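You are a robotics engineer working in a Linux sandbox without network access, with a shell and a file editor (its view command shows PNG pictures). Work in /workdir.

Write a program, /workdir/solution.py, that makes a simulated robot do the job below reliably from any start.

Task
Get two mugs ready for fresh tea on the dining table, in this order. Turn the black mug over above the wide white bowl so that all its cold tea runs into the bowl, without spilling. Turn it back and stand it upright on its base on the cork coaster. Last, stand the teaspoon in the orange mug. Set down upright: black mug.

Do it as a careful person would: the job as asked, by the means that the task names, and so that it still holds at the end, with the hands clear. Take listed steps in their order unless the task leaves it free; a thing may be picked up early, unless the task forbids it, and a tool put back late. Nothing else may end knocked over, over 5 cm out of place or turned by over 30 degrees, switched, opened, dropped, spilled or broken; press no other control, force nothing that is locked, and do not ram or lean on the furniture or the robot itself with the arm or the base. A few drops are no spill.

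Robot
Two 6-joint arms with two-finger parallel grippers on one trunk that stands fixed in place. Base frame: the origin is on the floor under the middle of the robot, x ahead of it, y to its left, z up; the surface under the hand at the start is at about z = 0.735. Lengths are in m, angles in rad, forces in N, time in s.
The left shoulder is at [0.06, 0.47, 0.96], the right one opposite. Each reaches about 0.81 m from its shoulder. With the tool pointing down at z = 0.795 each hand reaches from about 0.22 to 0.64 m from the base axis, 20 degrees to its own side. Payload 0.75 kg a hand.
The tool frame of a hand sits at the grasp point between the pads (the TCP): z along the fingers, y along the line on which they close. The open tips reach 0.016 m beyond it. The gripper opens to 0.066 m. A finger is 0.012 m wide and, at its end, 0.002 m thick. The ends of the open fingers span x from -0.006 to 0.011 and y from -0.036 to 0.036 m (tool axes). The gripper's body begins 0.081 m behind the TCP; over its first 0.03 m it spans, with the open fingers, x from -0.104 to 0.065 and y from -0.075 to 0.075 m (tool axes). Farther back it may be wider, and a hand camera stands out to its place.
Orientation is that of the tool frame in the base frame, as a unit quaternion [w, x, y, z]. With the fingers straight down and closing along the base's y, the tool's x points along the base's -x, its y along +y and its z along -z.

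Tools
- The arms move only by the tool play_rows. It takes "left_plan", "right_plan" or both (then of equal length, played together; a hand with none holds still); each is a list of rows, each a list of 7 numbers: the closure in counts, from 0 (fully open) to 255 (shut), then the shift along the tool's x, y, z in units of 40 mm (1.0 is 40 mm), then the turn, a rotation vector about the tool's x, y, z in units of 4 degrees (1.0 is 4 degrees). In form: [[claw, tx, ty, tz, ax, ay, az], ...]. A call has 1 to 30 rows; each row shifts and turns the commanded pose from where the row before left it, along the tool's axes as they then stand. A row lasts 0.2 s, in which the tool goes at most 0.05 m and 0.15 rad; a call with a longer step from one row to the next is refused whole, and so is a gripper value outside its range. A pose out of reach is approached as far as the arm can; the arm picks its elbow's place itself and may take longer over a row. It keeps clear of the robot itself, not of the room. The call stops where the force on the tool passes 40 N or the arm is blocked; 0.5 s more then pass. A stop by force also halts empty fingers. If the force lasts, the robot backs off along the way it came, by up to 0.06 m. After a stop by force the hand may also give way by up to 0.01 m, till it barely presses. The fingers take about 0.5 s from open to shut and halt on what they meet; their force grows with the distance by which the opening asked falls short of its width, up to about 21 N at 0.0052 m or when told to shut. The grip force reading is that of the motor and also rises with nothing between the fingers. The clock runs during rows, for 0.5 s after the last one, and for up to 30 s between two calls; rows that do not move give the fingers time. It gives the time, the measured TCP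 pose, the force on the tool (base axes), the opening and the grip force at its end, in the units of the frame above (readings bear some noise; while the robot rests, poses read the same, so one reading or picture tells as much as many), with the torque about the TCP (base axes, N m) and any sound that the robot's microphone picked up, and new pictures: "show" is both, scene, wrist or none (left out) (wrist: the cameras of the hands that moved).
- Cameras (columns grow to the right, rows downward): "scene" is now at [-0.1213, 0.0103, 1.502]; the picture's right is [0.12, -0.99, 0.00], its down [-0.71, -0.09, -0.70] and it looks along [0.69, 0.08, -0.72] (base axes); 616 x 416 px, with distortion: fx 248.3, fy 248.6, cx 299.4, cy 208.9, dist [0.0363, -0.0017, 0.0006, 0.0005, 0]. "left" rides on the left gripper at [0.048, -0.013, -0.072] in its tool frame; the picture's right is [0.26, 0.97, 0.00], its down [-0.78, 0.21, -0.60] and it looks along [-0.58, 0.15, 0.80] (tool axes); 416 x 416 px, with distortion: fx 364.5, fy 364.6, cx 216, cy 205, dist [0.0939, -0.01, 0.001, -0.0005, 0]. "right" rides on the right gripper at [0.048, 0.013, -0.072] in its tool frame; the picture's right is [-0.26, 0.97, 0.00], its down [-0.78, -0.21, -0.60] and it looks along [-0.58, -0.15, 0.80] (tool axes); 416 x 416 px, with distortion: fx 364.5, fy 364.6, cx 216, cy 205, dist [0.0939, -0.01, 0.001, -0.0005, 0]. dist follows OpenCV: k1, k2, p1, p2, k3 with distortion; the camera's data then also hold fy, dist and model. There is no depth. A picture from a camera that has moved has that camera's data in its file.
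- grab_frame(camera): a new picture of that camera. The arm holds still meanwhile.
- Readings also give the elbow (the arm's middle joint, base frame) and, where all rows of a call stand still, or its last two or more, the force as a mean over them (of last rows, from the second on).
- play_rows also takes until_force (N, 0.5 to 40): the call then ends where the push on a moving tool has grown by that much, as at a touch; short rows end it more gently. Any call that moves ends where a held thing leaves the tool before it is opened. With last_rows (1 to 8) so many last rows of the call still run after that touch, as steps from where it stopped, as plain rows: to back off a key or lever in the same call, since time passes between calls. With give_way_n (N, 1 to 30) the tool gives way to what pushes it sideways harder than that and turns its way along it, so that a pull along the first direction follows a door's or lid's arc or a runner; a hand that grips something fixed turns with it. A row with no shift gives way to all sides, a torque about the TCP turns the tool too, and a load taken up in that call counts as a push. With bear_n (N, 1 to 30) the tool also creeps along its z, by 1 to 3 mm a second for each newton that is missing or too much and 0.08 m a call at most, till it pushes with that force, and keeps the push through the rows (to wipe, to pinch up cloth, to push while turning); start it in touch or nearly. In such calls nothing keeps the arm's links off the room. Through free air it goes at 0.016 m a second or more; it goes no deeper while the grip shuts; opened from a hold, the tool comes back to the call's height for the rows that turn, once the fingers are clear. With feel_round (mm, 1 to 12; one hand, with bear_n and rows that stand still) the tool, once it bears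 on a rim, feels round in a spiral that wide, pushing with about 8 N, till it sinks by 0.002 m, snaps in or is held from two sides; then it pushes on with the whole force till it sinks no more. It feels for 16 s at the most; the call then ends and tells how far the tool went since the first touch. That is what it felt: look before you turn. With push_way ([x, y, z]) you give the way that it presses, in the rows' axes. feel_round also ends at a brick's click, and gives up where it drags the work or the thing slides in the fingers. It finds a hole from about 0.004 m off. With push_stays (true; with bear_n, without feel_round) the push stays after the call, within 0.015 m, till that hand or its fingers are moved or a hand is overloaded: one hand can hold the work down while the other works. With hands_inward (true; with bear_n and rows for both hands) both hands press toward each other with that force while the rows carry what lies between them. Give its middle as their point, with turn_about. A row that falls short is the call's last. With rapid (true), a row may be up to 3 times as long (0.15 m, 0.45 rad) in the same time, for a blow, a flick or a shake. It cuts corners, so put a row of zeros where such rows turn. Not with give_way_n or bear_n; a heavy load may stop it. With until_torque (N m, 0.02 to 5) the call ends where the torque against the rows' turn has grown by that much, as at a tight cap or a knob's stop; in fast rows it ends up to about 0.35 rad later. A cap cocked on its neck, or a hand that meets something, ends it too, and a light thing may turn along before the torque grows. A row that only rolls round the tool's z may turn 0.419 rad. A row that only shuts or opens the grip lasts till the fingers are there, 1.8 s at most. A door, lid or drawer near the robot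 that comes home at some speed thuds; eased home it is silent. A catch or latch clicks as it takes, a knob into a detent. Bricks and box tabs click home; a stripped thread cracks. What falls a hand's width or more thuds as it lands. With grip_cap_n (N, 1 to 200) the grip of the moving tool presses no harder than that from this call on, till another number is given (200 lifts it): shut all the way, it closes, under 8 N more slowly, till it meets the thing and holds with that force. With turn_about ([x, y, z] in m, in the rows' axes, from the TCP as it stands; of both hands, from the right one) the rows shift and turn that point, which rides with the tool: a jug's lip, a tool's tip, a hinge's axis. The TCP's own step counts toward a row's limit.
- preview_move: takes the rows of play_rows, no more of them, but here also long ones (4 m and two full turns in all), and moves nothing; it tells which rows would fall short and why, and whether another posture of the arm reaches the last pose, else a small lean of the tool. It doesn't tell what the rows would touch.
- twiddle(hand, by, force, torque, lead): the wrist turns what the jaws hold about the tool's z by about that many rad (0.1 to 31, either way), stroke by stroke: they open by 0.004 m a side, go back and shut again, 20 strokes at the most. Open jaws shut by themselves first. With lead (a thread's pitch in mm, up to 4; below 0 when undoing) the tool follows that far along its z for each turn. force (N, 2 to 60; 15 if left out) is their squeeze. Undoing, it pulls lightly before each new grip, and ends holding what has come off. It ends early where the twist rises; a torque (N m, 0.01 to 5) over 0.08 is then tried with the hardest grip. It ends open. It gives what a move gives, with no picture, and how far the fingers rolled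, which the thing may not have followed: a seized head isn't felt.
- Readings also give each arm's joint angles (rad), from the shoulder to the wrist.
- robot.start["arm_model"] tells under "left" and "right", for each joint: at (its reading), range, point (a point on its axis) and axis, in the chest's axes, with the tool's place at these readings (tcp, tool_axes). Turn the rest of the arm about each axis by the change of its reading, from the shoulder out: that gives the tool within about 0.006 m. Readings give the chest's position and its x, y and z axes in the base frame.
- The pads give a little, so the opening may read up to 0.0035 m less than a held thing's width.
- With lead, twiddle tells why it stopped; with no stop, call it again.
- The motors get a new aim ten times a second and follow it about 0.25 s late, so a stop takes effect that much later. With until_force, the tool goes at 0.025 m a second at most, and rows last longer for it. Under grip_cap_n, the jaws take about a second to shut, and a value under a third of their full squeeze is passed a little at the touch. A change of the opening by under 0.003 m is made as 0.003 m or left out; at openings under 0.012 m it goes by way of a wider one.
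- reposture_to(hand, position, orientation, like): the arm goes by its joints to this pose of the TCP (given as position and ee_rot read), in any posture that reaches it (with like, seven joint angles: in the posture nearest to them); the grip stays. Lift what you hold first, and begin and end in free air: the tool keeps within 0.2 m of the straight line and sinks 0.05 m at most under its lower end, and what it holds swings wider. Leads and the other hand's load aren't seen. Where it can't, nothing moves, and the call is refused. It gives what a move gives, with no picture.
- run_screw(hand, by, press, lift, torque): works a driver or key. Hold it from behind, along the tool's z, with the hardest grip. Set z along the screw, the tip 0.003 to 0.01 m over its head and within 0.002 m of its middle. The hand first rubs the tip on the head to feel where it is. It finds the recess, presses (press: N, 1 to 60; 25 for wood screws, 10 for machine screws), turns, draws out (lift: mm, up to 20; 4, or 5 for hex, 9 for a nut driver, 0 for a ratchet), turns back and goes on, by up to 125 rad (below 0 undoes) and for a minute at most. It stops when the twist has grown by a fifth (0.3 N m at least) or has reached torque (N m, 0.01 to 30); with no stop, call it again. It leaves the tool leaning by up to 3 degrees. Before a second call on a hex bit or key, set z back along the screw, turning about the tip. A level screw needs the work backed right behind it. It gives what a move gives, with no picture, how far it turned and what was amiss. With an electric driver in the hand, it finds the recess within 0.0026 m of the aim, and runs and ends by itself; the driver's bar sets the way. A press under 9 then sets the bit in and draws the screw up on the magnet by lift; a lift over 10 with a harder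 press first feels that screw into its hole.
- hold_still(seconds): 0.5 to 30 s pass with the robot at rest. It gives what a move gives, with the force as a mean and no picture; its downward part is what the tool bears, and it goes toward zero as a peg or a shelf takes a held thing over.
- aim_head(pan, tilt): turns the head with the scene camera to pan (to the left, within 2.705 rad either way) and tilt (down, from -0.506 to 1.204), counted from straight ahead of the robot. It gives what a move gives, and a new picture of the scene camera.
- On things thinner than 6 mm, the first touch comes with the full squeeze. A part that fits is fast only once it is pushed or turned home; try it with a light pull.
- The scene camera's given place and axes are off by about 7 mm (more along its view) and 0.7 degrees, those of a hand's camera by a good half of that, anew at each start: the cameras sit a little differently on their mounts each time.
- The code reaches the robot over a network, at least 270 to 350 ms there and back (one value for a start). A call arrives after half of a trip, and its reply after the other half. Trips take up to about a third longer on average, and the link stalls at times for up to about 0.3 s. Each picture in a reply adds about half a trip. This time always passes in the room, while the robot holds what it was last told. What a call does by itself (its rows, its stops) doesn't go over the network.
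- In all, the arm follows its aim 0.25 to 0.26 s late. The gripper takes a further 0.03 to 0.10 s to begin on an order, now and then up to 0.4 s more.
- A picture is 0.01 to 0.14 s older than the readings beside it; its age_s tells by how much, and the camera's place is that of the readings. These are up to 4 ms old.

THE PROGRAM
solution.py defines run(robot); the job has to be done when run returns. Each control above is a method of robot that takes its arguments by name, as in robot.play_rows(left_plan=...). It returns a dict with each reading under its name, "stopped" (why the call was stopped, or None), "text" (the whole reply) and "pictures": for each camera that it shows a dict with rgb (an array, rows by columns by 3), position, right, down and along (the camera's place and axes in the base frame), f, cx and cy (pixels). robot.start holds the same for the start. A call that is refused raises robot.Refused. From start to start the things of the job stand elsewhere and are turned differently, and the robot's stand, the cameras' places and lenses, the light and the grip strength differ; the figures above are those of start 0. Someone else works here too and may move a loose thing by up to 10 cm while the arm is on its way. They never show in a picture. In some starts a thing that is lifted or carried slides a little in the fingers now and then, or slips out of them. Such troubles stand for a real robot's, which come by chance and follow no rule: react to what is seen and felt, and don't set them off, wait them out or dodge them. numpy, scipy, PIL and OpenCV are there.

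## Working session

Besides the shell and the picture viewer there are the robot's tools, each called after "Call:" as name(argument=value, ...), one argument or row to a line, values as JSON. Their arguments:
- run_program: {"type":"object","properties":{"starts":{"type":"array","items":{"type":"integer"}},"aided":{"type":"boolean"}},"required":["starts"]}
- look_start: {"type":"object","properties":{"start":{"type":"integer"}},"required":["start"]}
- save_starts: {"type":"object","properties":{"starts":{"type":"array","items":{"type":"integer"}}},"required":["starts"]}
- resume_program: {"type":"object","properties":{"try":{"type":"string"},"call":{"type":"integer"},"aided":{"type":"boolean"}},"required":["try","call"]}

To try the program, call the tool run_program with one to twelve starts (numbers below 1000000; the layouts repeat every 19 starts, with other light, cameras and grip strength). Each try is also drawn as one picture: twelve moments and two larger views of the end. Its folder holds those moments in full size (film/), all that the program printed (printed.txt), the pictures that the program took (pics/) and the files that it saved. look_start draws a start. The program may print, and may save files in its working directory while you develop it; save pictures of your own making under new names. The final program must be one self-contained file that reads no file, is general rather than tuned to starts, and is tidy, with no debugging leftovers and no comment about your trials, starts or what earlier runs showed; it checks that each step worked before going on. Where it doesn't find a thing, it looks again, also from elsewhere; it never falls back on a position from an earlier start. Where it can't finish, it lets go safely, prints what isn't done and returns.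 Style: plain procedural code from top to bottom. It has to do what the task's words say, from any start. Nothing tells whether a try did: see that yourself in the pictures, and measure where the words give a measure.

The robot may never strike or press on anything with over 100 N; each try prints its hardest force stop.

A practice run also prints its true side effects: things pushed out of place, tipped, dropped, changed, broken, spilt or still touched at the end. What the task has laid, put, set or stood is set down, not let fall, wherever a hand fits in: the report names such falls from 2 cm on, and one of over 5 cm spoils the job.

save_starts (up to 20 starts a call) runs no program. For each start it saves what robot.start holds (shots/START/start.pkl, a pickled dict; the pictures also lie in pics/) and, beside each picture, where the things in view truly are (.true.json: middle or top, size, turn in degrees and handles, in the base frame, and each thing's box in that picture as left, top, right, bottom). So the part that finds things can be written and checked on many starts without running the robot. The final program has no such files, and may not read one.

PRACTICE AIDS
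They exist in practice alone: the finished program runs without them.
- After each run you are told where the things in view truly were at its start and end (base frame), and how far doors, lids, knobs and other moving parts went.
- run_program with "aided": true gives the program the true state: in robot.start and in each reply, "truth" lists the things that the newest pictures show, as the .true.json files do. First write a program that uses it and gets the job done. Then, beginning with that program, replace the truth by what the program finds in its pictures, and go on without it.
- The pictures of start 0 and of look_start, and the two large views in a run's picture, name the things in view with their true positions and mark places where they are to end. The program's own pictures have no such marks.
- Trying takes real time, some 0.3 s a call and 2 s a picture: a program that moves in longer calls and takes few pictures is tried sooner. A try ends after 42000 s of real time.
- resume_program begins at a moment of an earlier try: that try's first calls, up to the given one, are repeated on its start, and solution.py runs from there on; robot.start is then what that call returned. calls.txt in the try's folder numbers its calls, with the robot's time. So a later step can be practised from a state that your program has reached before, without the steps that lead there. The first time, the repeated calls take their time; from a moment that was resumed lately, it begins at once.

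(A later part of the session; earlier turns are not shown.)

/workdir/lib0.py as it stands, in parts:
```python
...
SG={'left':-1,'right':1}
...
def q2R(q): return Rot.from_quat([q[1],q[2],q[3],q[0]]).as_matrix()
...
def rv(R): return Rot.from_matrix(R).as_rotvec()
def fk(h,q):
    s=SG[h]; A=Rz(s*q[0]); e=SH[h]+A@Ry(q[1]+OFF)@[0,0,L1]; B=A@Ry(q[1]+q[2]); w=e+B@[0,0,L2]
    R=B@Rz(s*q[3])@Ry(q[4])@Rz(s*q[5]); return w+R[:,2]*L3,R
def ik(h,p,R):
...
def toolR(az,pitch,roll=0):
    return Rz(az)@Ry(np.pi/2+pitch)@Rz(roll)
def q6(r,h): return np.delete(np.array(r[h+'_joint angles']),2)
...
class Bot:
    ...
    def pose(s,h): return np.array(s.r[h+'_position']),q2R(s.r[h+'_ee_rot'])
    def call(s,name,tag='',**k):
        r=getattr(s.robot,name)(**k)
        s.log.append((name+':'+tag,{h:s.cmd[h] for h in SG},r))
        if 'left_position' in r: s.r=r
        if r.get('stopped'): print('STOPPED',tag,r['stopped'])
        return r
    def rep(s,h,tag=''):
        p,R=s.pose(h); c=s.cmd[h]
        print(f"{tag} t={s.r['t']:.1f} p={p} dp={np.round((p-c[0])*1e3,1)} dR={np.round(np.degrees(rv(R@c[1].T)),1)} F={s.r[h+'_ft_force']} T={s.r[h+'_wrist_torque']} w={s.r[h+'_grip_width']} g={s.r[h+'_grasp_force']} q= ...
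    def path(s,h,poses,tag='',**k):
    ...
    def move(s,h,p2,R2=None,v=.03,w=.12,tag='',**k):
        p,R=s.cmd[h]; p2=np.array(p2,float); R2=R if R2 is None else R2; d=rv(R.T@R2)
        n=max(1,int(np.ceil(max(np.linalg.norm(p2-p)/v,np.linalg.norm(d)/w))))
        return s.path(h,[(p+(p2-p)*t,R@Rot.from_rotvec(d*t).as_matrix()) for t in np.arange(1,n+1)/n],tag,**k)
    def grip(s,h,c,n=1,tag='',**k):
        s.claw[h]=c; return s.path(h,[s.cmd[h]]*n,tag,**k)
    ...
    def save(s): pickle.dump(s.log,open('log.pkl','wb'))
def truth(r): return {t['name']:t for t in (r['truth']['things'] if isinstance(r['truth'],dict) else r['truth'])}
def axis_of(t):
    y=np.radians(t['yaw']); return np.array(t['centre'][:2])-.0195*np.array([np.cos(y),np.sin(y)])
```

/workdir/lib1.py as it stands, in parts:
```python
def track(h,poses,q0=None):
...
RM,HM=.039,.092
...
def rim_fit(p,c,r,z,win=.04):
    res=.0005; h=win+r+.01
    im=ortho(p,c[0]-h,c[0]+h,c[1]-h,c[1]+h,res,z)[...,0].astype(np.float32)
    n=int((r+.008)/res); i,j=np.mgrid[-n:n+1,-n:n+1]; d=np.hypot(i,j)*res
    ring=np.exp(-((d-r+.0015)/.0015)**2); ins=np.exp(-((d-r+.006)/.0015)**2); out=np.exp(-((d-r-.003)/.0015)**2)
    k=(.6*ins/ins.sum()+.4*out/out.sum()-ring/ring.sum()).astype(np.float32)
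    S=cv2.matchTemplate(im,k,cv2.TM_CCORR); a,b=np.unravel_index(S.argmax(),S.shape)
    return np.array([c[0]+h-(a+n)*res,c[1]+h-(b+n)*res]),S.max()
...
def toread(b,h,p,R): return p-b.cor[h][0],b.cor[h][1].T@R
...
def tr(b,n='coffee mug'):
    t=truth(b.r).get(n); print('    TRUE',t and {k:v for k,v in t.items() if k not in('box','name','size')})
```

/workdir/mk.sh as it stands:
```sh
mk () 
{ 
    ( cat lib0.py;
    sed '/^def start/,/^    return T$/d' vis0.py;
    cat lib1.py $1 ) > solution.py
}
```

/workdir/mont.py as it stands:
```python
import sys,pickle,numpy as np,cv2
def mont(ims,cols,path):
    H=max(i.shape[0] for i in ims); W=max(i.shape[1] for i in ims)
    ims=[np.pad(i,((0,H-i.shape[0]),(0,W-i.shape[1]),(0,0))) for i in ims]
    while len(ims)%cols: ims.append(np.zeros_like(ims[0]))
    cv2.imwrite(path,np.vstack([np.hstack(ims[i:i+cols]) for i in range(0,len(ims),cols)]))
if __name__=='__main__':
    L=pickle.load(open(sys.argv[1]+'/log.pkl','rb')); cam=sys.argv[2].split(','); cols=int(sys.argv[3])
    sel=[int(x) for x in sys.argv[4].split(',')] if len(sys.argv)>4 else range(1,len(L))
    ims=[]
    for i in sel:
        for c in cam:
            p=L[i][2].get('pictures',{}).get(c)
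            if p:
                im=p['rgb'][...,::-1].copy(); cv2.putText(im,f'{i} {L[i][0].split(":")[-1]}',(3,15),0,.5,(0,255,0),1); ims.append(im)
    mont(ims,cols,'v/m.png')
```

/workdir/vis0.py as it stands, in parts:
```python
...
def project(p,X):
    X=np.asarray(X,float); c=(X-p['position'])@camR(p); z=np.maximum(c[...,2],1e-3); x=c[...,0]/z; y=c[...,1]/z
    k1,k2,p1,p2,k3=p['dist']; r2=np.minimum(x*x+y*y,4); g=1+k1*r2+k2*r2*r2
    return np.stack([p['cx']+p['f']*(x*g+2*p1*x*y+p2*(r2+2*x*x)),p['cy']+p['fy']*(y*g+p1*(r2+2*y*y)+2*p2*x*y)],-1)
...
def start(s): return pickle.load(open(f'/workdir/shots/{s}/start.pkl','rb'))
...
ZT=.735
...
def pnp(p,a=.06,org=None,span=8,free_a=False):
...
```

```bash
cd /workdir; head -38 runs/003_start0/printed.txt | cut -c1-200; python3 - <<'E'
import pickle,cv2,numpy as np
from mont import mont
L=pickle.load(open('runs/003_start0/log.pkl','rb'))
a=[];b=[]
for i,(n,c,r) in enumerate(L):
    P=r.get('pictures',{})
    if i and 'left' in P:
        s=cv2.resize(P['scene']['rgb'][140:280,210:350,::-1],(277,277),interpolation=cv2.INTER_CUBIC); cv2.putText(s,str(i),(3,15),0,.5,(0,255,0),1)
        a.append(np.vstack([s,cv2.resize(P['left']['rgb'][...,::-1],(277,277),interpolation=cv2.INTER_AREA)]))
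mont(a[:15],5,'v/m.png')
E
```

```text
  pnp 73 0.4 [ 0.8 -0.9 -1.6] [ 9.   6.8 -5.4]
repost t=7.2 p=[0.4542 0.1152 0.9048] dp=[-1.2  0.1 -2.4] dR=[-0.1  0.1  0.6] F=[0.3, -2.3, 5.4] T=[0.27, 0.09, 0.35] w=0.0659 g=0.1 q=[  50.   21.  102.  -50.   31. -106.]
pre t=8.5 p=[0.4542 0.1158 0.9038] dp=[-1.2  0.7 -3.4] dR=[0.2 0.3 0.2] F=[-1.8, 0.5, 5.4] T=[0.29, 0.09, 0.33] w=0.0401 g=0.1 q=[  50.   21.  102.  -50.   31. -106.]
  pnp 8 0.41 [ 2.  -0.3 -1.6] [ 4.9 10.3 -5.6]
[0.4592 0.1494] [0.4617 0.1564] 36.388363
  settled 1 [ 0.2  0.1 -1.4] [ 0.2  0.1 -0.1]
  pnp 6 0.44 [ 1.7 -0.1 -1.7] [ 5.6 10.3 -6.1]
[0.4592 0.1494] [0.4632 0.1569] 48.954243
  settled 3 [ 0.6  0.1 -1.1] [-0.1 -0.  -0.2]
at t=19.4 p=[0.4543 0.1123 0.8222] dp=[-3.   3.1 -7.2] dR=[ 0.7  0.6 -0.1] F=[-3.1, 4.2, 3.1] T=[0.12, -0.08, 0.12] w=0.035 g=0.0 q=[ 51.  32. 104. -73.  24. -78.]
    TRUE {'centre': [0.44, 0.146, 0.781], 'yaw': -170.0, 'tilt': 0, 'foot_top_z': [0.735, 0.827], 'handles': [[0.389, 0.137, 0.787]]}
shut t=21.5 p=[0.4539 0.1121 0.822 ] dp=[-3.4  2.9 -7.4] dR=[ 0.6  0.8 -0.1] F=[-3.6, 4.9, 2.8] T=[-0.2, 0.16, -0.26] w=0.0084 g=21.4 q=[ 51.  32. 104. -73.  24. -79.]
    TRUE {'centre': [0.446, 0.146, 0.782], 'yaw': -179.0, 'tilt': 3, 'foot_top_z': [0.733, 0.831], 'handles': [[0.394, 0.145, 0.787]]}
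lift t=23.9 p=[0.4499 0.1162 0.8356] dp=[ -7.4   7.  -33.8] dR=[2.7 2.8 0.1] F=[1.7, 0.2, -13.3] T=[-0.43, 0.07, -0.31] w=0.0063 g=21.2 q=[ 51.  29. 103. -61.  26. -92.]
    TRUE {'centre': [0.448, 0.147, 0.788], 'yaw': 175.0, 'tilt': 8, 'foot_top_z': [0.734, 0.843], 'handles': [[0.396, 0.153, 0.791]]}
over t=30.1 p=[ 0.4045 -0.0981  0.9104] dp=[ -0.8   2.9 -15.9] dR=[1.1 1.1 0.4] F=[-10.9, 29.1, -4.3] T=[-0.36, -0.14, -0.2] w=0.0063 g=21.2 q=[  68.   55.   39.  -36.   64. -114.]
    TRUE {'centre': [0.403, -0.067, 0.863], 'yaw': 176.0, 'tilt': 9, 'foot_top_z': [0.806, 0.919], 'handles': [[0.351, -0.063, 0.864]]}
pour0 t=33.3 p=[ 0.4113 -0.101   0.9177] dp=[ -2.1   1.6 -18.6] dR=[1.5 1.2 0.3] F=[-4.3, 17.1, -2.7] T=[-0.24, 0.11, -0.1] w=0.0063 g=21.3 q=[ 68.  56.  38. -39.  64. -96.]
    TRUE {'centre': [0.404, -0.082, 0.865], 'yaw': -170.0, 'tilt': 20, 'foot_top_z': [0.803, 0.926], 'handles': [[0.353, -0.089, 0.866]]}
pour10 t=36.5 p=[ 0.43   -0.0949  0.9116] dp=[ -3.3   0.9 -36.1] dR=[ 3.   1.9 -0. ] F=[10.1, -27.3, -3.2] T=[0.28, 0.27, 0.32] w=0.0059 g=20.5 q=[ 67.  56.  40. -43.  61. -74.]
    TRUE {'centre': [0.42, -0.087, 0.856], 'yaw': -156.0, 'tilt': 27, 'foot_top_z': [0.794, 0.918], 'handles': [[0.371, -0.105, 0.859]]}
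pour20 t=39.8 p=[ 0.4385 -0.0785  0.9082] dp=[ -3.3   2.8 -42.1] dR=[3.5 2.1 0.1] F=[11.2, -28.8, -5.4] T=[0.36, 0.2, 0.42] w=0.0053 g=20.4 q=[ 66.  51.  52. -52.  54. -45.]
    TRUE {'centre': [0.428, -0.081, 0.853], 'yaw': -144.0, 'tilt': 34, 'foot_top_z': [0.793, 0.913], 'handles': [[0.384, -0.109, 0.858]]}
pour30 t=43.1 p=[ 0.4383 -0.0558  0.9043] dp=[ -2.5   2.4 -41.1] dR=[3.8 2.1 0.2] F=[7.3, -21.7, -9.3] T=[0.2, 0.22, 0.16] w=0.0053 g=20.8 q=[ 67.  47.  70. -78.  49.   0.]
    TRUE {'centre': [0.437, -0.079, 0.852], 'yaw': -135.0, 'tilt': 54, 'foot_top_z': [0.788, 0.917], 'handles': [[0.398, -0.111, 0.862]]}
pour40 t=46.3 p=[ 0.4307 -0.0298  0.8967] dp=[ -0.6   2.5 -32.2] dR=[3.1 1.9 0. ] F=[6.8, -14.2, -8.2] T=[0.08, 0.46, -0.3] w=0.0053 g=21.2 q=[  68.   45.   83. -102.   55.   46.]
    TRUE {'centre': [0.439, -0.071, 0.858], 'yaw': -134.0, 'tilt': 76, 'foot_top_z': [0.793, 0.922], 'handles': [[0.401, -0.102, 0.874]]}
pour50 t=49.6 p=[ 0.4191 -0.0048  0.9034] dp=[  0.    2.7 -36.4] dR=[4.  2.  0.1] F=[8.0, -14.7, -13.1] T=[0.24, 0.53, -0.22] w=0.0053 g=20.7 q=[  69.   45.   92. -115.   66.   79.]
    TRUE {'centre': [0.432, -0.059, 0.883], 'yaw': -140.0, 'tilt': 96, 'foot_top_z': [0.817, 0.949], 'handles': [[0.393, -0.084, 0.906]]}
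pour60 t=52.8 p=[0.4136 0.0054 0.9194] dp=[ -1.1  -0.1 -36.7] dR=[4.6 2.  0. ] F=[4.7, -12.4, -13.9] T=[0.3, 0.57, -0.2] w=0.0053 g=20.6 q=[  69.   45.   95. -121.   73.  103.]
    TRUE {'centre': [0.425, -0.053, 0.919], 'yaw': -153.0, 'tilt': 112, 'foot_top_z': [0.839, 0.999], 'handles': [[0.385, -0.068, 0.948]]}
pour70 t=56.1 p=[0.4161 0.0087 0.9474] dp=[ -0.9   1.4 -22.4] dR=[3.1 1.8 0. ] F=[-3.7, 7.9, -0.5] T=[0.31, 0.57, -0.18] w=0.0053 g=20.6 q=[  68.   45.   95. -126.   79.  126.]
    TRUE {'centre': [0.423, -0.047, 0.969], 'yaw': -175.0, 'tilt': 129, 'foot_top_z': [0.885, 1.053], 'handles': [[0.381, -0.048, 0.999]]}
pour80 t=59.4 p=[0.4189 0.0049 0.9641] dp=[ -1.6   0.8 -13.4] dR=[2.2 1.4 0.1] F=[-4.6, 12.9, 5.1] T=[0.32, 0.51, -0.15] w=0.0053 g=21.5 q=[  67.   48.   91. -131.   85.  148.]
    TRUE {'centre': [0.419, -0.041, 1.004], 'yaw': 162.0, 'tilt': 144, 'foot_top_z': [0.929, 1.079], 'handles': [[0.376, -0.026, 1.029]]}
back t=70.7 p=[ 0.4053 -0.1004  0.913 ] dp=[ -0.9   1.1 -14.3] dR=[0.6 0.8 0.7] F=[1.8, -5.9, 0.2] T=[-0.11, -0.09, 0.0] w=0.0051 g=21.0 q=[  68.   56.   38.  -37.   64. -112.]
    TRUE {'centre': [0.408, -0.063, 0.869], 'yaw': 174.0, 'tilt': 11, 'foot_top_z': [0.812, 0.927], 'handles': [[0.357, -0.058, 0.866]]}
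t: 70.7
```

View /workdir/v/m.png

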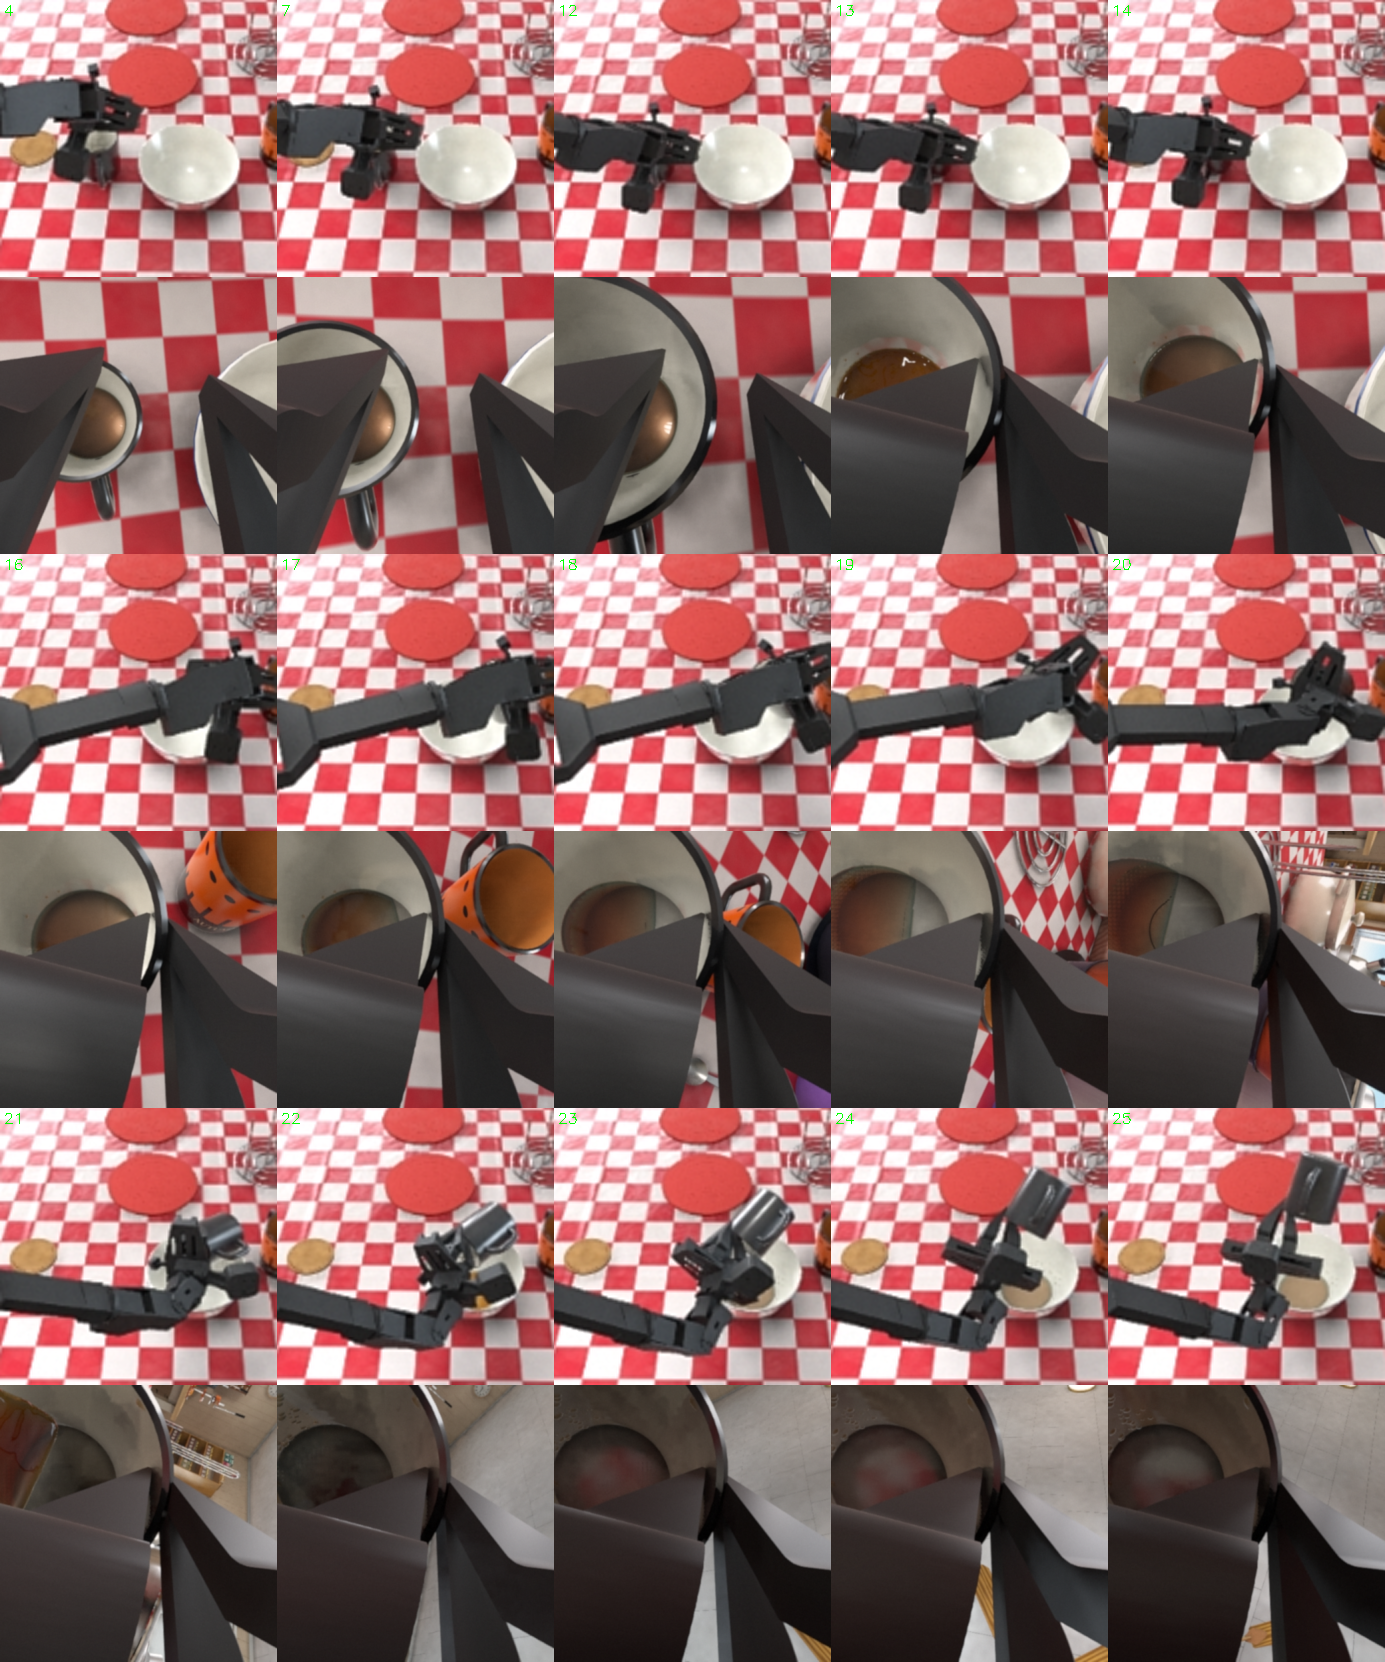

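```bash
cd /workdir; cat > t4.py <<'E'
import sys
from lib0 import *
np.set_printoptions(precision=1,suppress=True,linewidth=170,floatmode='fixed',sign=' ')
h='left'
for run in sys.argv[1:]:
    L=pickle.load(open(run+'/log.pkl','rb')); last=q6(L[0][2],h)
    for n,c,r in L[1:]:
        if 'left_position' not in r or 'aim' in n: continue
        q=q6(r,h); near=lambda C:min(C,key=lambda x:abs(x-q).sum())
        qc=near(ik(h,*c[h])); qm=near(ik(h,np.array(r[h+'_position']),q2R(r[h+'_ee_rot'])))
        f=lambda v:' '.join(f'{x:6.1f}' for x in np.degrees(v))
        print(f'{n[-7:]:>7} moved',f(q-last),'| cmd-q',f(qc-q),'| ik-q',f'{np.degrees(abs(qm-q).max()):.2f}'); last=q
E
python3 t4.py runs/002_start0 runs/003_start0 | awk 'NR>3 && (NR<19 || NR>23)'
```

```text
y_rows: moved   -5.3    6.1  -10.0    0.0    3.4   -5.3 | cmd-q   -0.2    1.1   -1.1    0.0    0.5   -0.1 | ik-q 0.10
y_rows: moved    5.0   -4.6    9.9    0.0   -3.4    5.1 | cmd-q    0.3   -1.5    0.2    0.1   -0.1    0.3 | ik-q 0.14
y_rows: moved    0.2   -1.7   11.9    0.0  -10.0    0.1 | cmd-q    0.0   -1.8    0.8    0.1   -0.6    0.1 | ik-q 0.09
y_rows: moved    0.0   -0.2  -11.0    0.0    9.5    0.0 | cmd-q    0.0    0.4   -0.8    0.1    0.4    0.2 | ik-q 0.08
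y_rows: moved    0.0    0.0   -1.8    0.0    1.3    0.0 | cmd-q    0.0    0.7   -0.5    0.1    0.3    0.2 | ik-q 0.13
y_rows: moved    0.0    0.3   -1.4    0.0    1.2    0.0 | cmd-q    0.0    0.8   -0.6    0.1    0.3    0.2 | ik-q 0.20
y_rows: moved    0.0    0.3   -1.6    0.0    1.2    0.0 | cmd-q    0.0    0.8   -0.6    0.1    0.3    0.2 | ik-q 0.14
y_rows: moved    0.0    0.0    3.3    0.0   -2.8    0.0 | cmd-q    0.0   -0.3    0.7    0.1   -0.5    0.2 | ik-q 0.13
y_rows: moved  -21.2   16.1    4.7    0.4  -21.0  -55.4 | cmd-q   -0.1    0.6   -0.2   -0.4   -0.7   -0.2 | ik-q 0.10
y_rows: moved    1.0  -12.3   43.1   -8.9  -63.8    8.1 | cmd-q    0.2   -1.6    0.5   -0.8   -0.9    0.7 | ik-q 0.39
y_rows: moved  -22.6   -5.8   19.6   88.0    9.9 -126.3 | cmd-q   -0.1   -1.6    1.2    1.0   -0.3   -1.4 | ik-q 0.13
y_rows: moved   -2.7   11.1    4.1   32.9   10.6  -38.7 | cmd-q   -0.4    1.3    0.8    1.7    0.6   -2.1 | ik-q 0.20
y_rows: moved   32.8  -16.2  -35.1 -113.1    3.6  154.3 | cmd-q    0.4    0.8   -0.8   -0.7    0.8    0.7 | ik-q 0.11
y_rows: moved    7.5  -19.0   15.1   49.5  -27.9  -54.8 | cmd-q    0.1   -0.9    0.1    0.5   -0.3    0.0 | ik-q 0.12
y_rows: moved    0.1   -0.2    0.3    0.9   -0.4   -0.6 | cmd-q   -0.1   -0.7   -0.2   -0.4    0.1    0.6 | ik-q 0.25
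y_rows: moved    0.0    0.0    0.0    0.0    0.0    0.0 | cmd-q   -0.1   -0.0    0.1    0.1   -0.1    0.0 | ik-q 0.07
ure_to: moved   -9.7    5.4   42.8  -50.1  -75.0 -165.9 | cmd-q   -0.2   -0.3   -0.1    0.5   -0.2   -1.1 | ik-q 0.27
y_rows: moved   -0.1    0.1    0.0    0.2   -0.1   -0.6 | cmd-q   -0.2   -0.3   -0.1    0.3   -0.1   -0.6 | ik-q 0.21
y_rows: moved    0.1    4.8    1.7   -9.9   -4.1   13.9 | cmd-q    0.2   -0.2    0.3   -0.9   -0.3    0.9 | ik-q 0.16
:settle moved    0.2    0.1    0.2   -1.1   -0.2    0.9 | cmd-q    0.1   -0.4    0.3   -0.6   -0.3    0.8 | ik-q 0.51
y_rows: moved    0.1    0.0    0.1   -0.9    0.0    1.2 | cmd-q    0.0   -0.4    0.2    0.3   -0.3   -0.4 | ik-q 0.20
y_rows: moved    0.1    4.3    0.9  -10.1   -1.8   11.3 | cmd-q   -0.0   -0.3    0.0    0.2   -0.6   -0.4 | ik-q 0.12
:settle moved   -0.1    0.6    0.0   -0.3   -0.3    0.1 | cmd-q   -0.2   -0.2   -0.4    0.2   -0.4   -0.6 | ik-q 0.25
:settle moved   -0.2    0.1   -0.2    0.6   -0.2   -0.9 | cmd-q   -0.1   -0.3   -0.4   -0.6   -0.2    0.5 | ik-q 0.07
:settle moved    0.0    0.1    0.0   -1.5   -0.1    1.6 | cmd-q   -0.0   -0.5   -0.6    0.3    0.2   -0.2 | ik-q 0.27
y_rows: moved    0.0    0.0    0.0    0.0    0.0    0.0 | cmd-q   -0.0   -0.5   -0.6    0.3    0.2   -0.2 | ik-q 0.14
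y_rows: moved    0.0    0.0   -0.1    0.5    0.1   -0.4 | cmd-q   -0.0   -0.5   -0.4   -0.2    0.1    0.2 | ik-q 0.17
y_rows: moved    0.0   -2.3   -0.8   12.0    2.2  -12.9 | cmd-q   -0.0   -3.3   -0.5   -0.7    0.2    0.4 | ik-q 0.22
y_rows: moved    0.1   -6.0   -2.6   12.8    5.3  -14.5 | cmd-q   -0.1   -3.3   -0.9   -0.3    0.1   -0.3 | ik-q 0.16
y_rows: moved   17.3   31.8  -61.6   11.4   32.4   -8.4 | cmd-q    0.1   -1.0   -0.6   -0.4    0.1   -0.5 | ik-q 0.12
y_rows: moved    0.1    0.6   -1.4   -2.9   -0.3   18.8 | cmd-q   -0.0   -1.6    0.4   -0.6   -0.7    0.1 | ik-q 0.23
y_rows: moved   -1.3    0.2    2.2   -3.5   -3.1   21.2 | cmd-q   -0.1   -3.2    0.5   -0.7   -0.6    0.5 | ik-q 0.10
y_rows: moved   -0.4   -4.7   12.4   -9.7   -6.7   29.7 | cmd-q   -0.1   -3.5   -0.1   -0.7   -0.5    0.4 | ik-q 0.14
y_rows: moved    1.0   -4.6   17.2  -25.0   -4.7   45.2 | cmd-q   -0.1   -3.7    0.3   -1.3   -0.3    1.2 | ik-q 0.15
y_rows: moved    0.9   -1.1   13.2  -24.1    5.8   45.7 | cmd-q    0.1   -2.9    0.3   -1.1    0.5    1.0 | ik-q 0.17
y_rows: moved    0.7   -0.1    8.7  -13.5   11.3   33.1 | cmd-q    0.1   -3.4    0.1   -0.8    0.7    1.2 | ik-q 0.16
y_rows: moved    0.0   -0.2    3.1   -5.8    7.0   24.3 | cmd-q   -0.1   -3.5    0.3   -0.8    0.8    1.5 | ik-q 0.16
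y_rows: moved   -0.8   -0.1   -0.1   -5.1    6.0   22.7 | cmd-q   -0.2   -1.4   -0.7   -0.7    1.0    1.0 | ik-q 0.18
y_rows: moved   -1.0    2.8   -3.2   -4.8    6.0   21.5 | cmd-q   -0.3   -0.6   -0.9   -0.7    0.8    0.8 | ik-q 0.16
y_rows: moved   -0.6   -0.5  -34.4   73.3  -33.7 -183.4 | cmd-q   -0.1   -0.9   -0.8   -0.4    0.0   -0.0 | ik-q 0.13
y_rows: moved    1.5    8.3  -18.8   20.6   12.7  -76.4 | cmd-q   -0.0   -1.4    0.2   -0.2   -0.3   -0.7 | ik-q 0.17
```

```bash
cd /workdir; cat > t5.py <<'E'
from vis0 import *
from lib0 import *
from mont import mont
from scipy.optimize import minimize
def edges(m):
    x0,x1,ka,kb,ky,th=m; P=[];N=[]
    for s in(-1,1):
        for L in np.linspace(.003,.03,8):
            P.append([x0-ka*L,s*.033,.016-L]); N.append([-1,0,ka])
            P.append([x1+kb*L,s*(.033+th+ky*L),.016-L]); N.append([0,s,ky])
        for x in np.linspace(x0+.002,x1-.002,4): P.append([x,s*(.033+th/2),.016]); N.append([0,0,1])
    return np.array(P),np.array(N,float)
data=[]
for s in range(19):
    d=start(s)
    for h in('left','right'):
        p=d['pictures'][h]; data.append((p,np.array(d[h+'_position']),q2R(d[h+'_ee_rot']),cv2.GaussianBlur(np.log(p['rgb'][...,0]+25.),(0,0),1)))
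def score(k,m,off,e=.0005):
    p,P0,R,I=data[k]; P,N=edges(m); X=P[None]-np.atleast_2d(off)[:,None]
    f=lambda X:ndimage.map_coordinates(I,project(p,P0+X@R.T)[...,::-1].transpose(2,0,1),order=1,mode='nearest')
    return np.clip(f(X+e*N)-f(X-e*N),-.3,.8).mean(1)
def fit(k,m):
    c=np.zeros(3)
    for st,n,e in((.002,6,.002),(.0007,3,.0008),(.0002,4,.0005)):
        g=np.arange(-n,n+1)*st; G=c+np.stack(np.meshgrid(g,g,g),-1).reshape(-1,3); S=score(k,m,G,e); c=G[S.argmax()]
    return c,S.max()
m=np.array([-.0025,.0075,.232,.27,.35,.002])
for ky in(.25,.3,.35,.4,.45,.5,.6):
    m[4]=ky; print(ky,np.mean([fit(k,m)[1] for k in range(0,38,5)]))
m[4]=max((.25,.3,.35,.4,.45,.5,.6),key=lambda ky:np.mean([fit(k,np.r_[m[:4],ky,m[5]])[1] for k in range(0,38,5)]))
sc=np.array([.001,.001,.03,.03,.03,.001])
for it in range(4):
    O=np.array([fit(k,m)[0] for k in range(38)])
    r=minimize(lambda x:-np.mean([score(k,m+x*sc,O[k])[0] for k in range(38)]),np.zeros(6),method='Nelder-Mead',options=dict(initial_simplex=np.vstack([np.zeros(6),np.eye(6)*.5]),maxfev=150))
    m=m+r.x*sc; print(m,r.fun,O[::2].mean(0)*1e3,O[1::2].mean(0)*1e3,O.std(0)*1e3)
print((O*1e3).round(1).reshape(-1,6))
ims=[]
for k in (0,1,4,9):
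    p,P0,R,I=data[k]; im=cv2.resize(p['rgb'][...,::-1],None,fx=1,fy=1).copy()
    for u in project(p,P0+(edges(m)[0]-O[k])@R.T): cv2.circle(im,(int(round(u[0])),int(round(u[1]))),1,(0,255,0),-1)
    ims.append(im[40:340])
mont(ims,4,'v/m.png')
E
python3 t5.py
```

```text
0.25 0.25262402884293206
0.3 0.24303993212927374
0.35 0.2385592855032443
0.4 0.22400429733163035
0.45 0.2142189828532866
0.5 0.20036526969715152
0.6 0.19678882700711198
[-0.0029  0.0075  0.1985  0.2638  0.2752  0.0017] -0.29652753290783024 [-1.8947 -0.1789  1.0474] [ 0.3842 -0.9895 -1.4474] [3.3424 2.2692 4.8372]
[-0.003   0.0077  0.1909  0.2541  0.3031  0.0013] -0.3036570589826136 [-1.9105 -0.0842  1.1105] [ 0.1421 -1.0263 -0.7842] [3.3832 2.2544 5.011 ]
[-0.0032  0.0085  0.165   0.2038  0.4492 -0.0011] -0.3248793058512241 [-1.9158  0.0211  1.2   ] [ 0.2316 -1.0105 -1.1263] [3.3829 2.3405 4.8836]
[-0.0029  0.0085  0.182   0.1973  0.4846 -0.0013] -0.3712724088831457 [-2.1947  0.4421  2.1842] [-0.1421 -0.9368 -0.2842] [3.4618 2.1757 5.1654]
[[ -4.   -2.    6.3  -7.1  -2.5   3.1]
 [ -1.3  -2.2   0.4   1.1  -0.5  -8.4]
 [ -0.5   3.1   3.8  -3.3  -3.1   6.9]
 [ -5.8   1.8   9.8  -2.   -2.7   5.1]
 [ -0.5   1.3   3.2  -1.5  -0.7   1.9]
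 [ -5.5  -0.5  12.1   5.3   0.9 -10.9]
 [ -1.3   2.5  -0.2   2.7  -0.5  -3.9]
 [ -0.2  -2.7   1.5  -5.1   2.2  -0.6]
 [  0.    0.   -3.3  -1.1  -5.3   2.9]
 [  0.   -2.2  -1.5  -2.4   0.2   4.1]
 [ -5.3   2.9  -1.2   4.5  -0.2  -6.7]
 [ -5.7  -1.3   7.4  -0.9  -1.5  -1.9]
 [  2.5  -1.3  -4.8  -3.5   0.    5.7]
 [  1.1   0.4   2.2   4.9  -2.3   2.9]
 [  1.3   3.3  -0.5   2.    0.   -5.8]
 [ -4.7   2.7  -2.2   4.   -2.2  -1.3]
 [ -7.5   1.1   9.5   5.1   4.9  -7.5]
 [  0.2  -0.5  -2.   -2.9  -2.5   3.3]
 [ -4.5   2.    1.   -2.5  -2.    5.7]]
```

View /workdir/v/m.png

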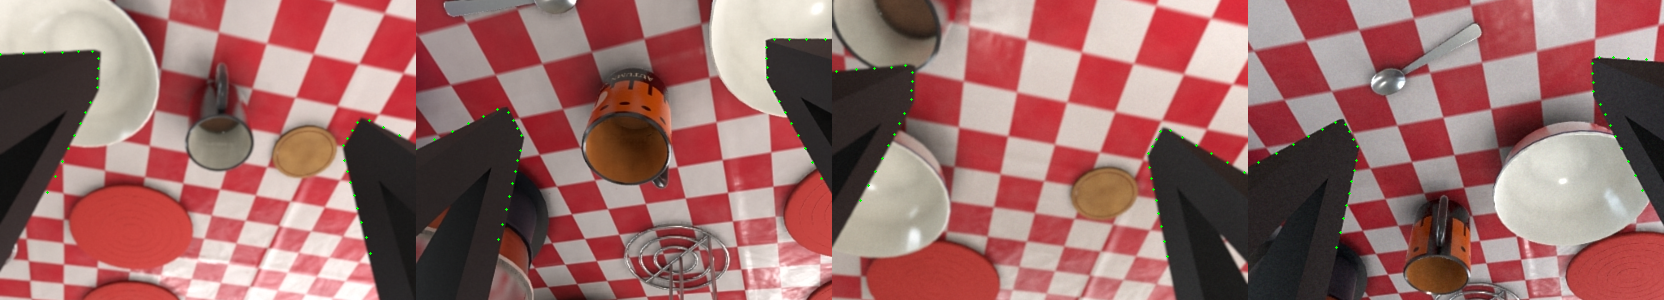

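```bash
cd /workdir; python3 - <<'E'
s=open('t5.py').read()
a=s.index('m=np.array([-.0025'); b=s.index('sc=np.array')
s=s[:a]+'m=np.array([-.003,.008,.2,.21,.5,-.001])\n'+s[b:]
s=s.replace('range(4):','range(8):').replace('print((O*1e3).round(1).reshape(-1,6))','print((O*1e3).round(1).reshape(-1,6)[:6]); print(np.array([fit(k,m)[1] for k in range(38)]).round(2))')
open('t5.py','w').write(s)
E
python3 t5.py
```

```text
[-0.003   0.0082  0.1898  0.1729  0.5842 -0.0012] -0.3706909058130277 [-2.2263  0.2     1.9421] [-0.1421 -0.8316 -0.6105] [3.4275 2.1582 5.2544]
[-0.0031  0.0083  0.1829  0.1563  0.6299 -0.0014] -0.3753379772156475 [-2.3684  0.4158  2.2789] [-0.2105 -0.8737 -0.3895] [3.5091 2.2005 5.302 ]
[-0.0031  0.0083  0.1826  0.1505  0.6481 -0.0015] -0.37666583104956014 [-2.3368  0.3684  2.2105] [-0.2684 -0.9105 -0.2526] [3.4799 2.192  5.1596]
[-0.0031  0.0084  0.1817  0.1489  0.6539 -0.0016] -0.37626393724342216 [-2.3421  0.3737  2.2526] [-0.3053 -0.8947 -0.1263] [3.5042 2.1849 5.2728]
[-0.0031  0.0084  0.1829  0.1471  0.6592 -0.0016] -0.3763655696864017 [-2.3632  0.3842  2.3   ] [-0.3105 -0.8895 -0.1211] [3.5096 2.185  5.28  ]
[-0.0031  0.0084  0.1819  0.1458  0.6626 -0.0016] -0.3765029261276578 [-2.3632  0.3842  2.3211] [-0.3158 -0.8895 -0.1053] [3.5166 2.185  5.2883]
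[-0.0031  0.0084  0.1821  0.1447  0.6656 -0.0016] -0.3766237437122716 [-2.3737  0.3947  2.3526] [-0.3158 -0.8895 -0.0842] [3.5158 2.1928 5.2922]
[-0.0031  0.0084  0.1824  0.1424  0.6718 -0.0017] -0.3767338799587405 [-2.3737  0.3947  2.3474] [-0.3158 -0.9    -0.0579] [3.5158 2.1876 5.2932]
[[ -4.2  -2.    6.5  -7.3  -2.5   3.1]
 [ -1.5  -2.2   0.7   1.1  -0.4  -8.7]
 [ -0.9   3.1   4.5  -3.6  -2.9   6.9]
 [ -6.    1.8  10.   -2.9  -2.4   7.1]
 [ -0.7   1.3   3.5  -1.6  -0.7   2.1]
 [ -5.5  -0.5  12.1   5.3   1.1 -11.1]]
[0.44 0.38 0.45 0.39 0.41 0.27 0.32 0.29 0.38 0.42 0.3  0.36 0.51 0.36 0.36 0.18 0.37 0.33 0.46 0.39 0.43 0.29 0.45 0.33 0.39 0.32 0.42 0.36 0.51 0.35 0.45
 0.34 0.44 0.29 0.44 0.36 0.43 0.36]
```

```bash
cd /workdir; cat >> lib1.py <<'E'
BAND=np.radians([.15,1.0,.5,.45,.45,.45])
def finger_offset(p,P0,R):
    P=[];N=[]
    for s in(-1,1):
        for L in np.linspace(.003,.03,8):
            P+=[[-.0031-.182*L,s*.033,.016-L],[.0084+.145*L,s*(.0314+.667*L),.016-L]]; N+=[[-1,0,.182],[0,s,.667]]
        for x in np.linspace(-.001,.0064,4): P.append([x,s*.0322,.016]); N.append([0,0,1])
    P,N=np.array(P),np.array(N,float); I=cv2.GaussianBlur(np.log(p['rgb'][...,0]+25.),(0,0),1); c=np.zeros(3)
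    f=lambda X:ndimage.map_coordinates(I,project(p,P0+X@R.T)[...,::-1].transpose(2,0,1),order=1,mode='nearest')
    for st,n,e in((.002,8,.002),(.0007,3,.0008),(.0002,4,.0005)):
        g=np.arange(-n,n+1)*st; G=c+np.stack(np.meshgrid(g,g,g),-1).reshape(-1,3); X=P[None]-G[:,None]
        c=G[np.clip(f(X+e*N)-f(X-e*N),-.3,.8).mean(1).argmax()]
    return R.T@(p['position']-P0)+c
def init(b):
    b.cor={}; b.mount={h:finger_offset(b.r['pictures'][h],*b.pose(h)) for h in SG}
    b.sag={h:np.zeros(6) for h in SG}; b.lean={h:np.zeros(6) for h in SG}
    b.org=pnp(b.r['pictures']['scene'],span=2)['org']
    for h in SG: locate(b,h)
def locate(b,h):
    p=b.r['pictures'][h]; s=pnp(p,org=b.org); P,R=b.pose(h)
    if s is None or s['n']<6: print('no pnp'); return None
    dR=Rot.from_rotvec(s['x'][:3]).as_matrix(); Pt=s['cam']['position']-dR@R@b.mount[h]
    b.cor[h]=(Pt-P,dR); print('  pnp',h,s['n'],round(s['rms'],2),np.degrees(s['x'][:3]).round(1),((Pt-P)*1e3).round(1))
    return s['cam']
def qnow(b,h):
    q=q6(b.r,h); return track(h,[b.pose(h)],q)[0][0]
def follow(b,h,Q,learn=True,**k):
    prev=qnow(b,h); P=[]
    for q in Q:
        b.lean[h]=np.clip(b.lean[h]+(q-prev)/.005,-1,1); prev=q
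        P.append(fk(h,q+b.sag[h]+BAND*b.lean[h]))
    PP=[]; p,R=b.cmd[h]
    for p2,R2 in P:
        d=rv(R.T@R2); n=int(np.ceil(max(np.linalg.norm(p2-p)/.045,np.linalg.norm(d)/.14,1e-6)))
        PP+=[(p+(p2-p)*t,R@Rot.from_rotvec(d*t).as_matrix()) for t in np.arange(1,n+1)/n]; p,R=p2,R2
    r=b.path(h,PP,**k)
    if learn and not r['stopped']: b.sag[h]+=np.clip(Q[-1]-qnow(b,h),-.03,.03)
    return r
def line(b,h,p,R,v=.02,w=.1,tol=None,**k):
    p,R=toread(b,h,np.array(p,float),R); p0,R0=b.pose(h); d=rv(R0.T@R); n=int(np.ceil(max(np.linalg.norm(p-p0)/v,np.linalg.norm(d)/w,1e-6)))
    Q=track(h,[(p0+(p-p0)*t,R0@Rot.from_rotvec(d*t).as_matrix()) for t in np.arange(1,n+1)/n],q6(b.r,h))[0]
    show=k.pop('show',None); E=[]
    for i in range(5):
        follow(b,h,Q if i==0 else Q[-1:],**k,**({'show':show} if show and not tol else {})); e=b.pose(h)[0]-p; E.append(str((e*1e3).round(1)))
        if not tol or np.linalg.norm(e)<tol: break
    if show and tol: b.grip(h,b.claw[h],1,show=show)
    print('  line',k.get('tag',''),*E)
def joint_to(b,h,p,R,sg=1,step=.1,**k):
    q1=[q for q in ik(h,*toread(b,h,np.array(p,float),R)) if q[4]*sg>0][0]; q0=qnow(b,h); n=int(np.ceil(abs(q1-q0).max()/step))
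    return follow(b,h,[q0+(q1-q0)*t for t in np.arange(1,n+1)/n],**k)
def rim_grasp2(c,az,th,side,roll,depth,fw):
    R=toolR(az,th,roll); f=np.array([np.cos(az),np.sin(az),0]); l=np.array([-np.sin(az),np.cos(az),0])
    tip=np.array([c[0],c[1],ZT+HM-depth])+side*.036*l+fw*f
    return tip-R@[.0025,0,.016],R
E
cat > e3.py <<'E'
def run(robot):
    b=Bot(robot); h='left'
    try:
        init(b)
        b.move('right',[.27,-.42,1.12],toolR(0,np.pi/2),v=.045)
        b.call('aim_head',pan=0.0,tilt=.87)
        side,roll=1,np.pi
        for thd,depth,fw in ((48,.02,.012),(48,.027,.014),(55,.025,.011),(62,.027,.009),(40,.02,.014),(70,.027,.006),(55,.033,.012)):
            t=truth(b.r)['coffee mug']; c=axis_of(t); az=np.radians(-80); th=np.radians(thd); print('=====',thd,depth,fw)
            p,R=rim_grasp2(c,az,th,side,roll,depth,fw)
            if thd==48 and depth==.02: joint_to(b,h,p+[0,0,.14],R); b.grip(h,0,1,show='both')
            else: line(b,h,p+[0,0,.14],R,show='both')
            cam=locate(b,h); c2,s=rim_fit(cam,c,RM,ZT+HM); print(c,c2,s)
            p,R=rim_grasp2(c2,az,th,side,roll,depth,fw); b.claw[h]=120
            line(b,h,p+[0,0,.04],R,tol=.002); line(b,h,p,R,v=.01,tol=.0015,show='both'); tr(b)
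            b.grip(h,255,3,show='both'); b.rep(h,'shut'); tr(b)
            line(b,h,p+[0,0,.03],R,v=.008); line(b,h,p+[0,0,.06],R,v=.008,tol=.003,show='both');  b.rep(h,'lift'); tr(b)
            line(b,h,p+[0,0,.06],Rot.from_rotvec(np.array([np.cos(az),np.sin(az),0])*.5).as_matrix()@R,show='both'); b.rep(h,'tilt'); tr(b)
            line(b,h,p+[0,0,.03],R,v=.01); line(b,h,p+[0,0,-.005],R,v=.005,learn=False,show='both'); b.rep(h,'down'); tr(b)
            b.grip(h,120,2); b.sag[h][:]=0
            line(b,h,p+[0,0,.05],R,v=.01); b.claw[h]=0; line(b,h,p+[0,0,.14],R,show='both'); tr(b)
    finally:
        b.save()
E
. mk.sh; mk e3.py; python3 -c "import solution"
```

```text
(no output)
```

Call:
run_program(
  starts=[0],
  aided=true,
)

```text
start 0: the program ran to its end; ended at 249 s after 137 calls; force stops 0; side effects: none; picture: runs/004_start0/film.png
truly, at the start (base frame, m): coffee mug middle [0.44, 0.146, 0.781], turned -170.0 degrees; noodle bowl middle [0.419, -0.019, 0.773], turned -172.0 degrees; cork coaster middle [0.504, 0.291, 0.738], turned -117.0 degrees; teaspoon middle [0.355, -0.296, 0.74], turned -7.0 degrees; autumn mug middle [0.508, -0.197, 0.788], turned 16.0 degrees; plastic box lid middle [0.575, -0.425, 0.988], turned 130.0 degrees
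truly, at the end (base frame, m): coffee mug middle [0.523, 0.045, 0.781], turned -87.0 degrees; noodle bowl middle [0.412, -0.05, 0.773], turned -174.0 degrees; cork coaster middle [0.504, 0.291, 0.738], turned -117.0 degrees; teaspoon middle [0.355, -0.296, 0.74], turned -7.0 degrees; autumn mug middle [0.508, -0.197, 0.788], turned 16.0 degrees; round trivet middle [0.722, 0.061, 0.739], turned 90.0 degrees; plastic box lid middle [0.575, -0.425, 0.988], turned 130.0 degrees; plastic tub middle [0.395, -0.51, 0.805], turned 90.0 degrees; paper towel stand middle [0.798, -0.215, 0.887], turned 130.0 degrees
ine  [ 2.  -0.7  9.8]
  line  [3.8 1.  6.4]
down t=208.1 p=[0.5449 0.0885 0.8146] dp=[ 2.3 -0.8  9.6] dR=[-0.4 -0.8  0.1] F=[-16.2, 12.7, 7.1] T=[0.25, -0.01, -0.02] w=0.0055 g=20.7 q=[ 33.  54.  53.  18.  59. 128.]
    TRUE {'centre': [0.503, 0.062, 0.785], 'yaw': -113.0, 'tilt': 5, 'foot_top_z': [0.733, 0.837], 'handles': [[0.483, 0.016, 0.795]]}
  line  [ -0.9   2.5 -13.2]
  line  [ 0.1  0.1 14.2]
    TRUE {'centre': [0.505, 0.06, 0.781], 'yaw': -113.0, 'tilt': 0, 'foot_top_z': [0.735, 0.827], 'handles': [[0.485, 0.013, 0.787]]}
===== 55 0.033 0.012
  line  [ -2.6  -0.7 -14.4]
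  pnp left 11 0.66 [ 2.3 -0.9 -2. ] [4.3 6.9 0. ]
[0.5126 0.0779] [0.5161 0.0849] 83.50991
  line  [-0.8 -2.2  9.9] [ 0.2 -0.7 -1.3]
  line  [ 1.3 -1.3  8.4] [ 1.6 -1.8  6.6] [ 0.6  0.8 -3. ] [ -6.    2.2 -15.1] [-1.3  2.5 -7.9]
    TRUE {'centre': [0.506, 0.077, 0.785], 'yaw': -112.0, 'tilt': 5, 'foot_top_z': [0.733, 0.836], 'handles': [[0.487, 0.03, 0.794]]}
shut t=228.6 p=[0.5548 0.0883 0.813 ] dp=[ -1.3   3.5 -14.4] dR=[ 0.7  1.2 -0.1] F=[0.3, 0.9, -3.5] T=[0.2, -0.19, 0.06] w=0.0093 g=20.7 q=[ 29.  51.  65.  40.  46. 108.]
    TRUE {'centre': [0.518, 0.062, 0.79], 'yaw': -96.0, 'tilt': 11, 'foot_top_z': [0.732, 0.847], 'handles': [[0.513, 0.013, 0.805]]}
  line  [-2.2  4.5 -8. ]
  line  [ 1.3 -2.   2.6] [-1.6 -0.9  1. ]
lift t=234.7 p=[0.5457 0.0826 0.8667] dp=[ -5.    0.5 -28.2] dR=[ 1.7  2.3 -0.5] F=[21.3, -12.6, -8.1] T=[0.2, -0.05, -0.15] w=0.0089 g=20.9 q=[ 30.  45.  65.  37.  50. 112.]
    TRUE {'centre': [0.51, 0.056, 0.841], 'yaw': -96.0, 'tilt': 13, 'foot_top_z': [0.781, 0.902], 'handles': [[0.504, 0.008, 0.858]]}
  line  [1.  0.4 0.6]
tilt t=237.2 p=[0.5484 0.0839 0.8662] dp=[ -4.8   0.7 -29. ] dR=[ 1.4  2.8 -0.3] F=[18.1, -12.0, -11.5] T=[0.2, 0.35, -0.2] w=0.0087 g=20.9 q=[ 36.  37.  85.  29.  15. 105.]
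    TRUE {'centre': [0.528, 0.059, 0.826], 'yaw': -98.0, 'tilt': 32, 'foot_top_z': [0.763, 0.89], 'handles': [[0.518, 0.009, 0.835]]}
  line  [3.  1.3 9.7]
  line  [ 6.6  0.8 13.7]
down t=242.2 p=[0.554  0.0843 0.8143] dp=[ 4.7  0.7 15.9] dR=[-1.  -1.2  0.3] F=[-7.7, 7.5, 11.6] T=[0.56, 0.5, -0.46] w=0.0082 g=20.5 q=[ 30.  50.  66.  42.  44. 106.]
    TRUE {'centre': [0.518, 0.056, 0.792], 'yaw': -93.0, 'tilt': 15, 'foot_top_z': [0.732, 0.853], 'handles': [[0.516, 0.008, 0.811]]}
  line  [ -3.6   0.6 -11.4]
  line  [-0.7 -0.2 -0.5]
    TRUE {'centre': [0.523, 0.045, 0.781], 'yaw': -87.0, 'tilt': 0, 'foot_top_z': [0.735, 0.827], 'handles': [[0.525, -0.006, 0.787]]}
```

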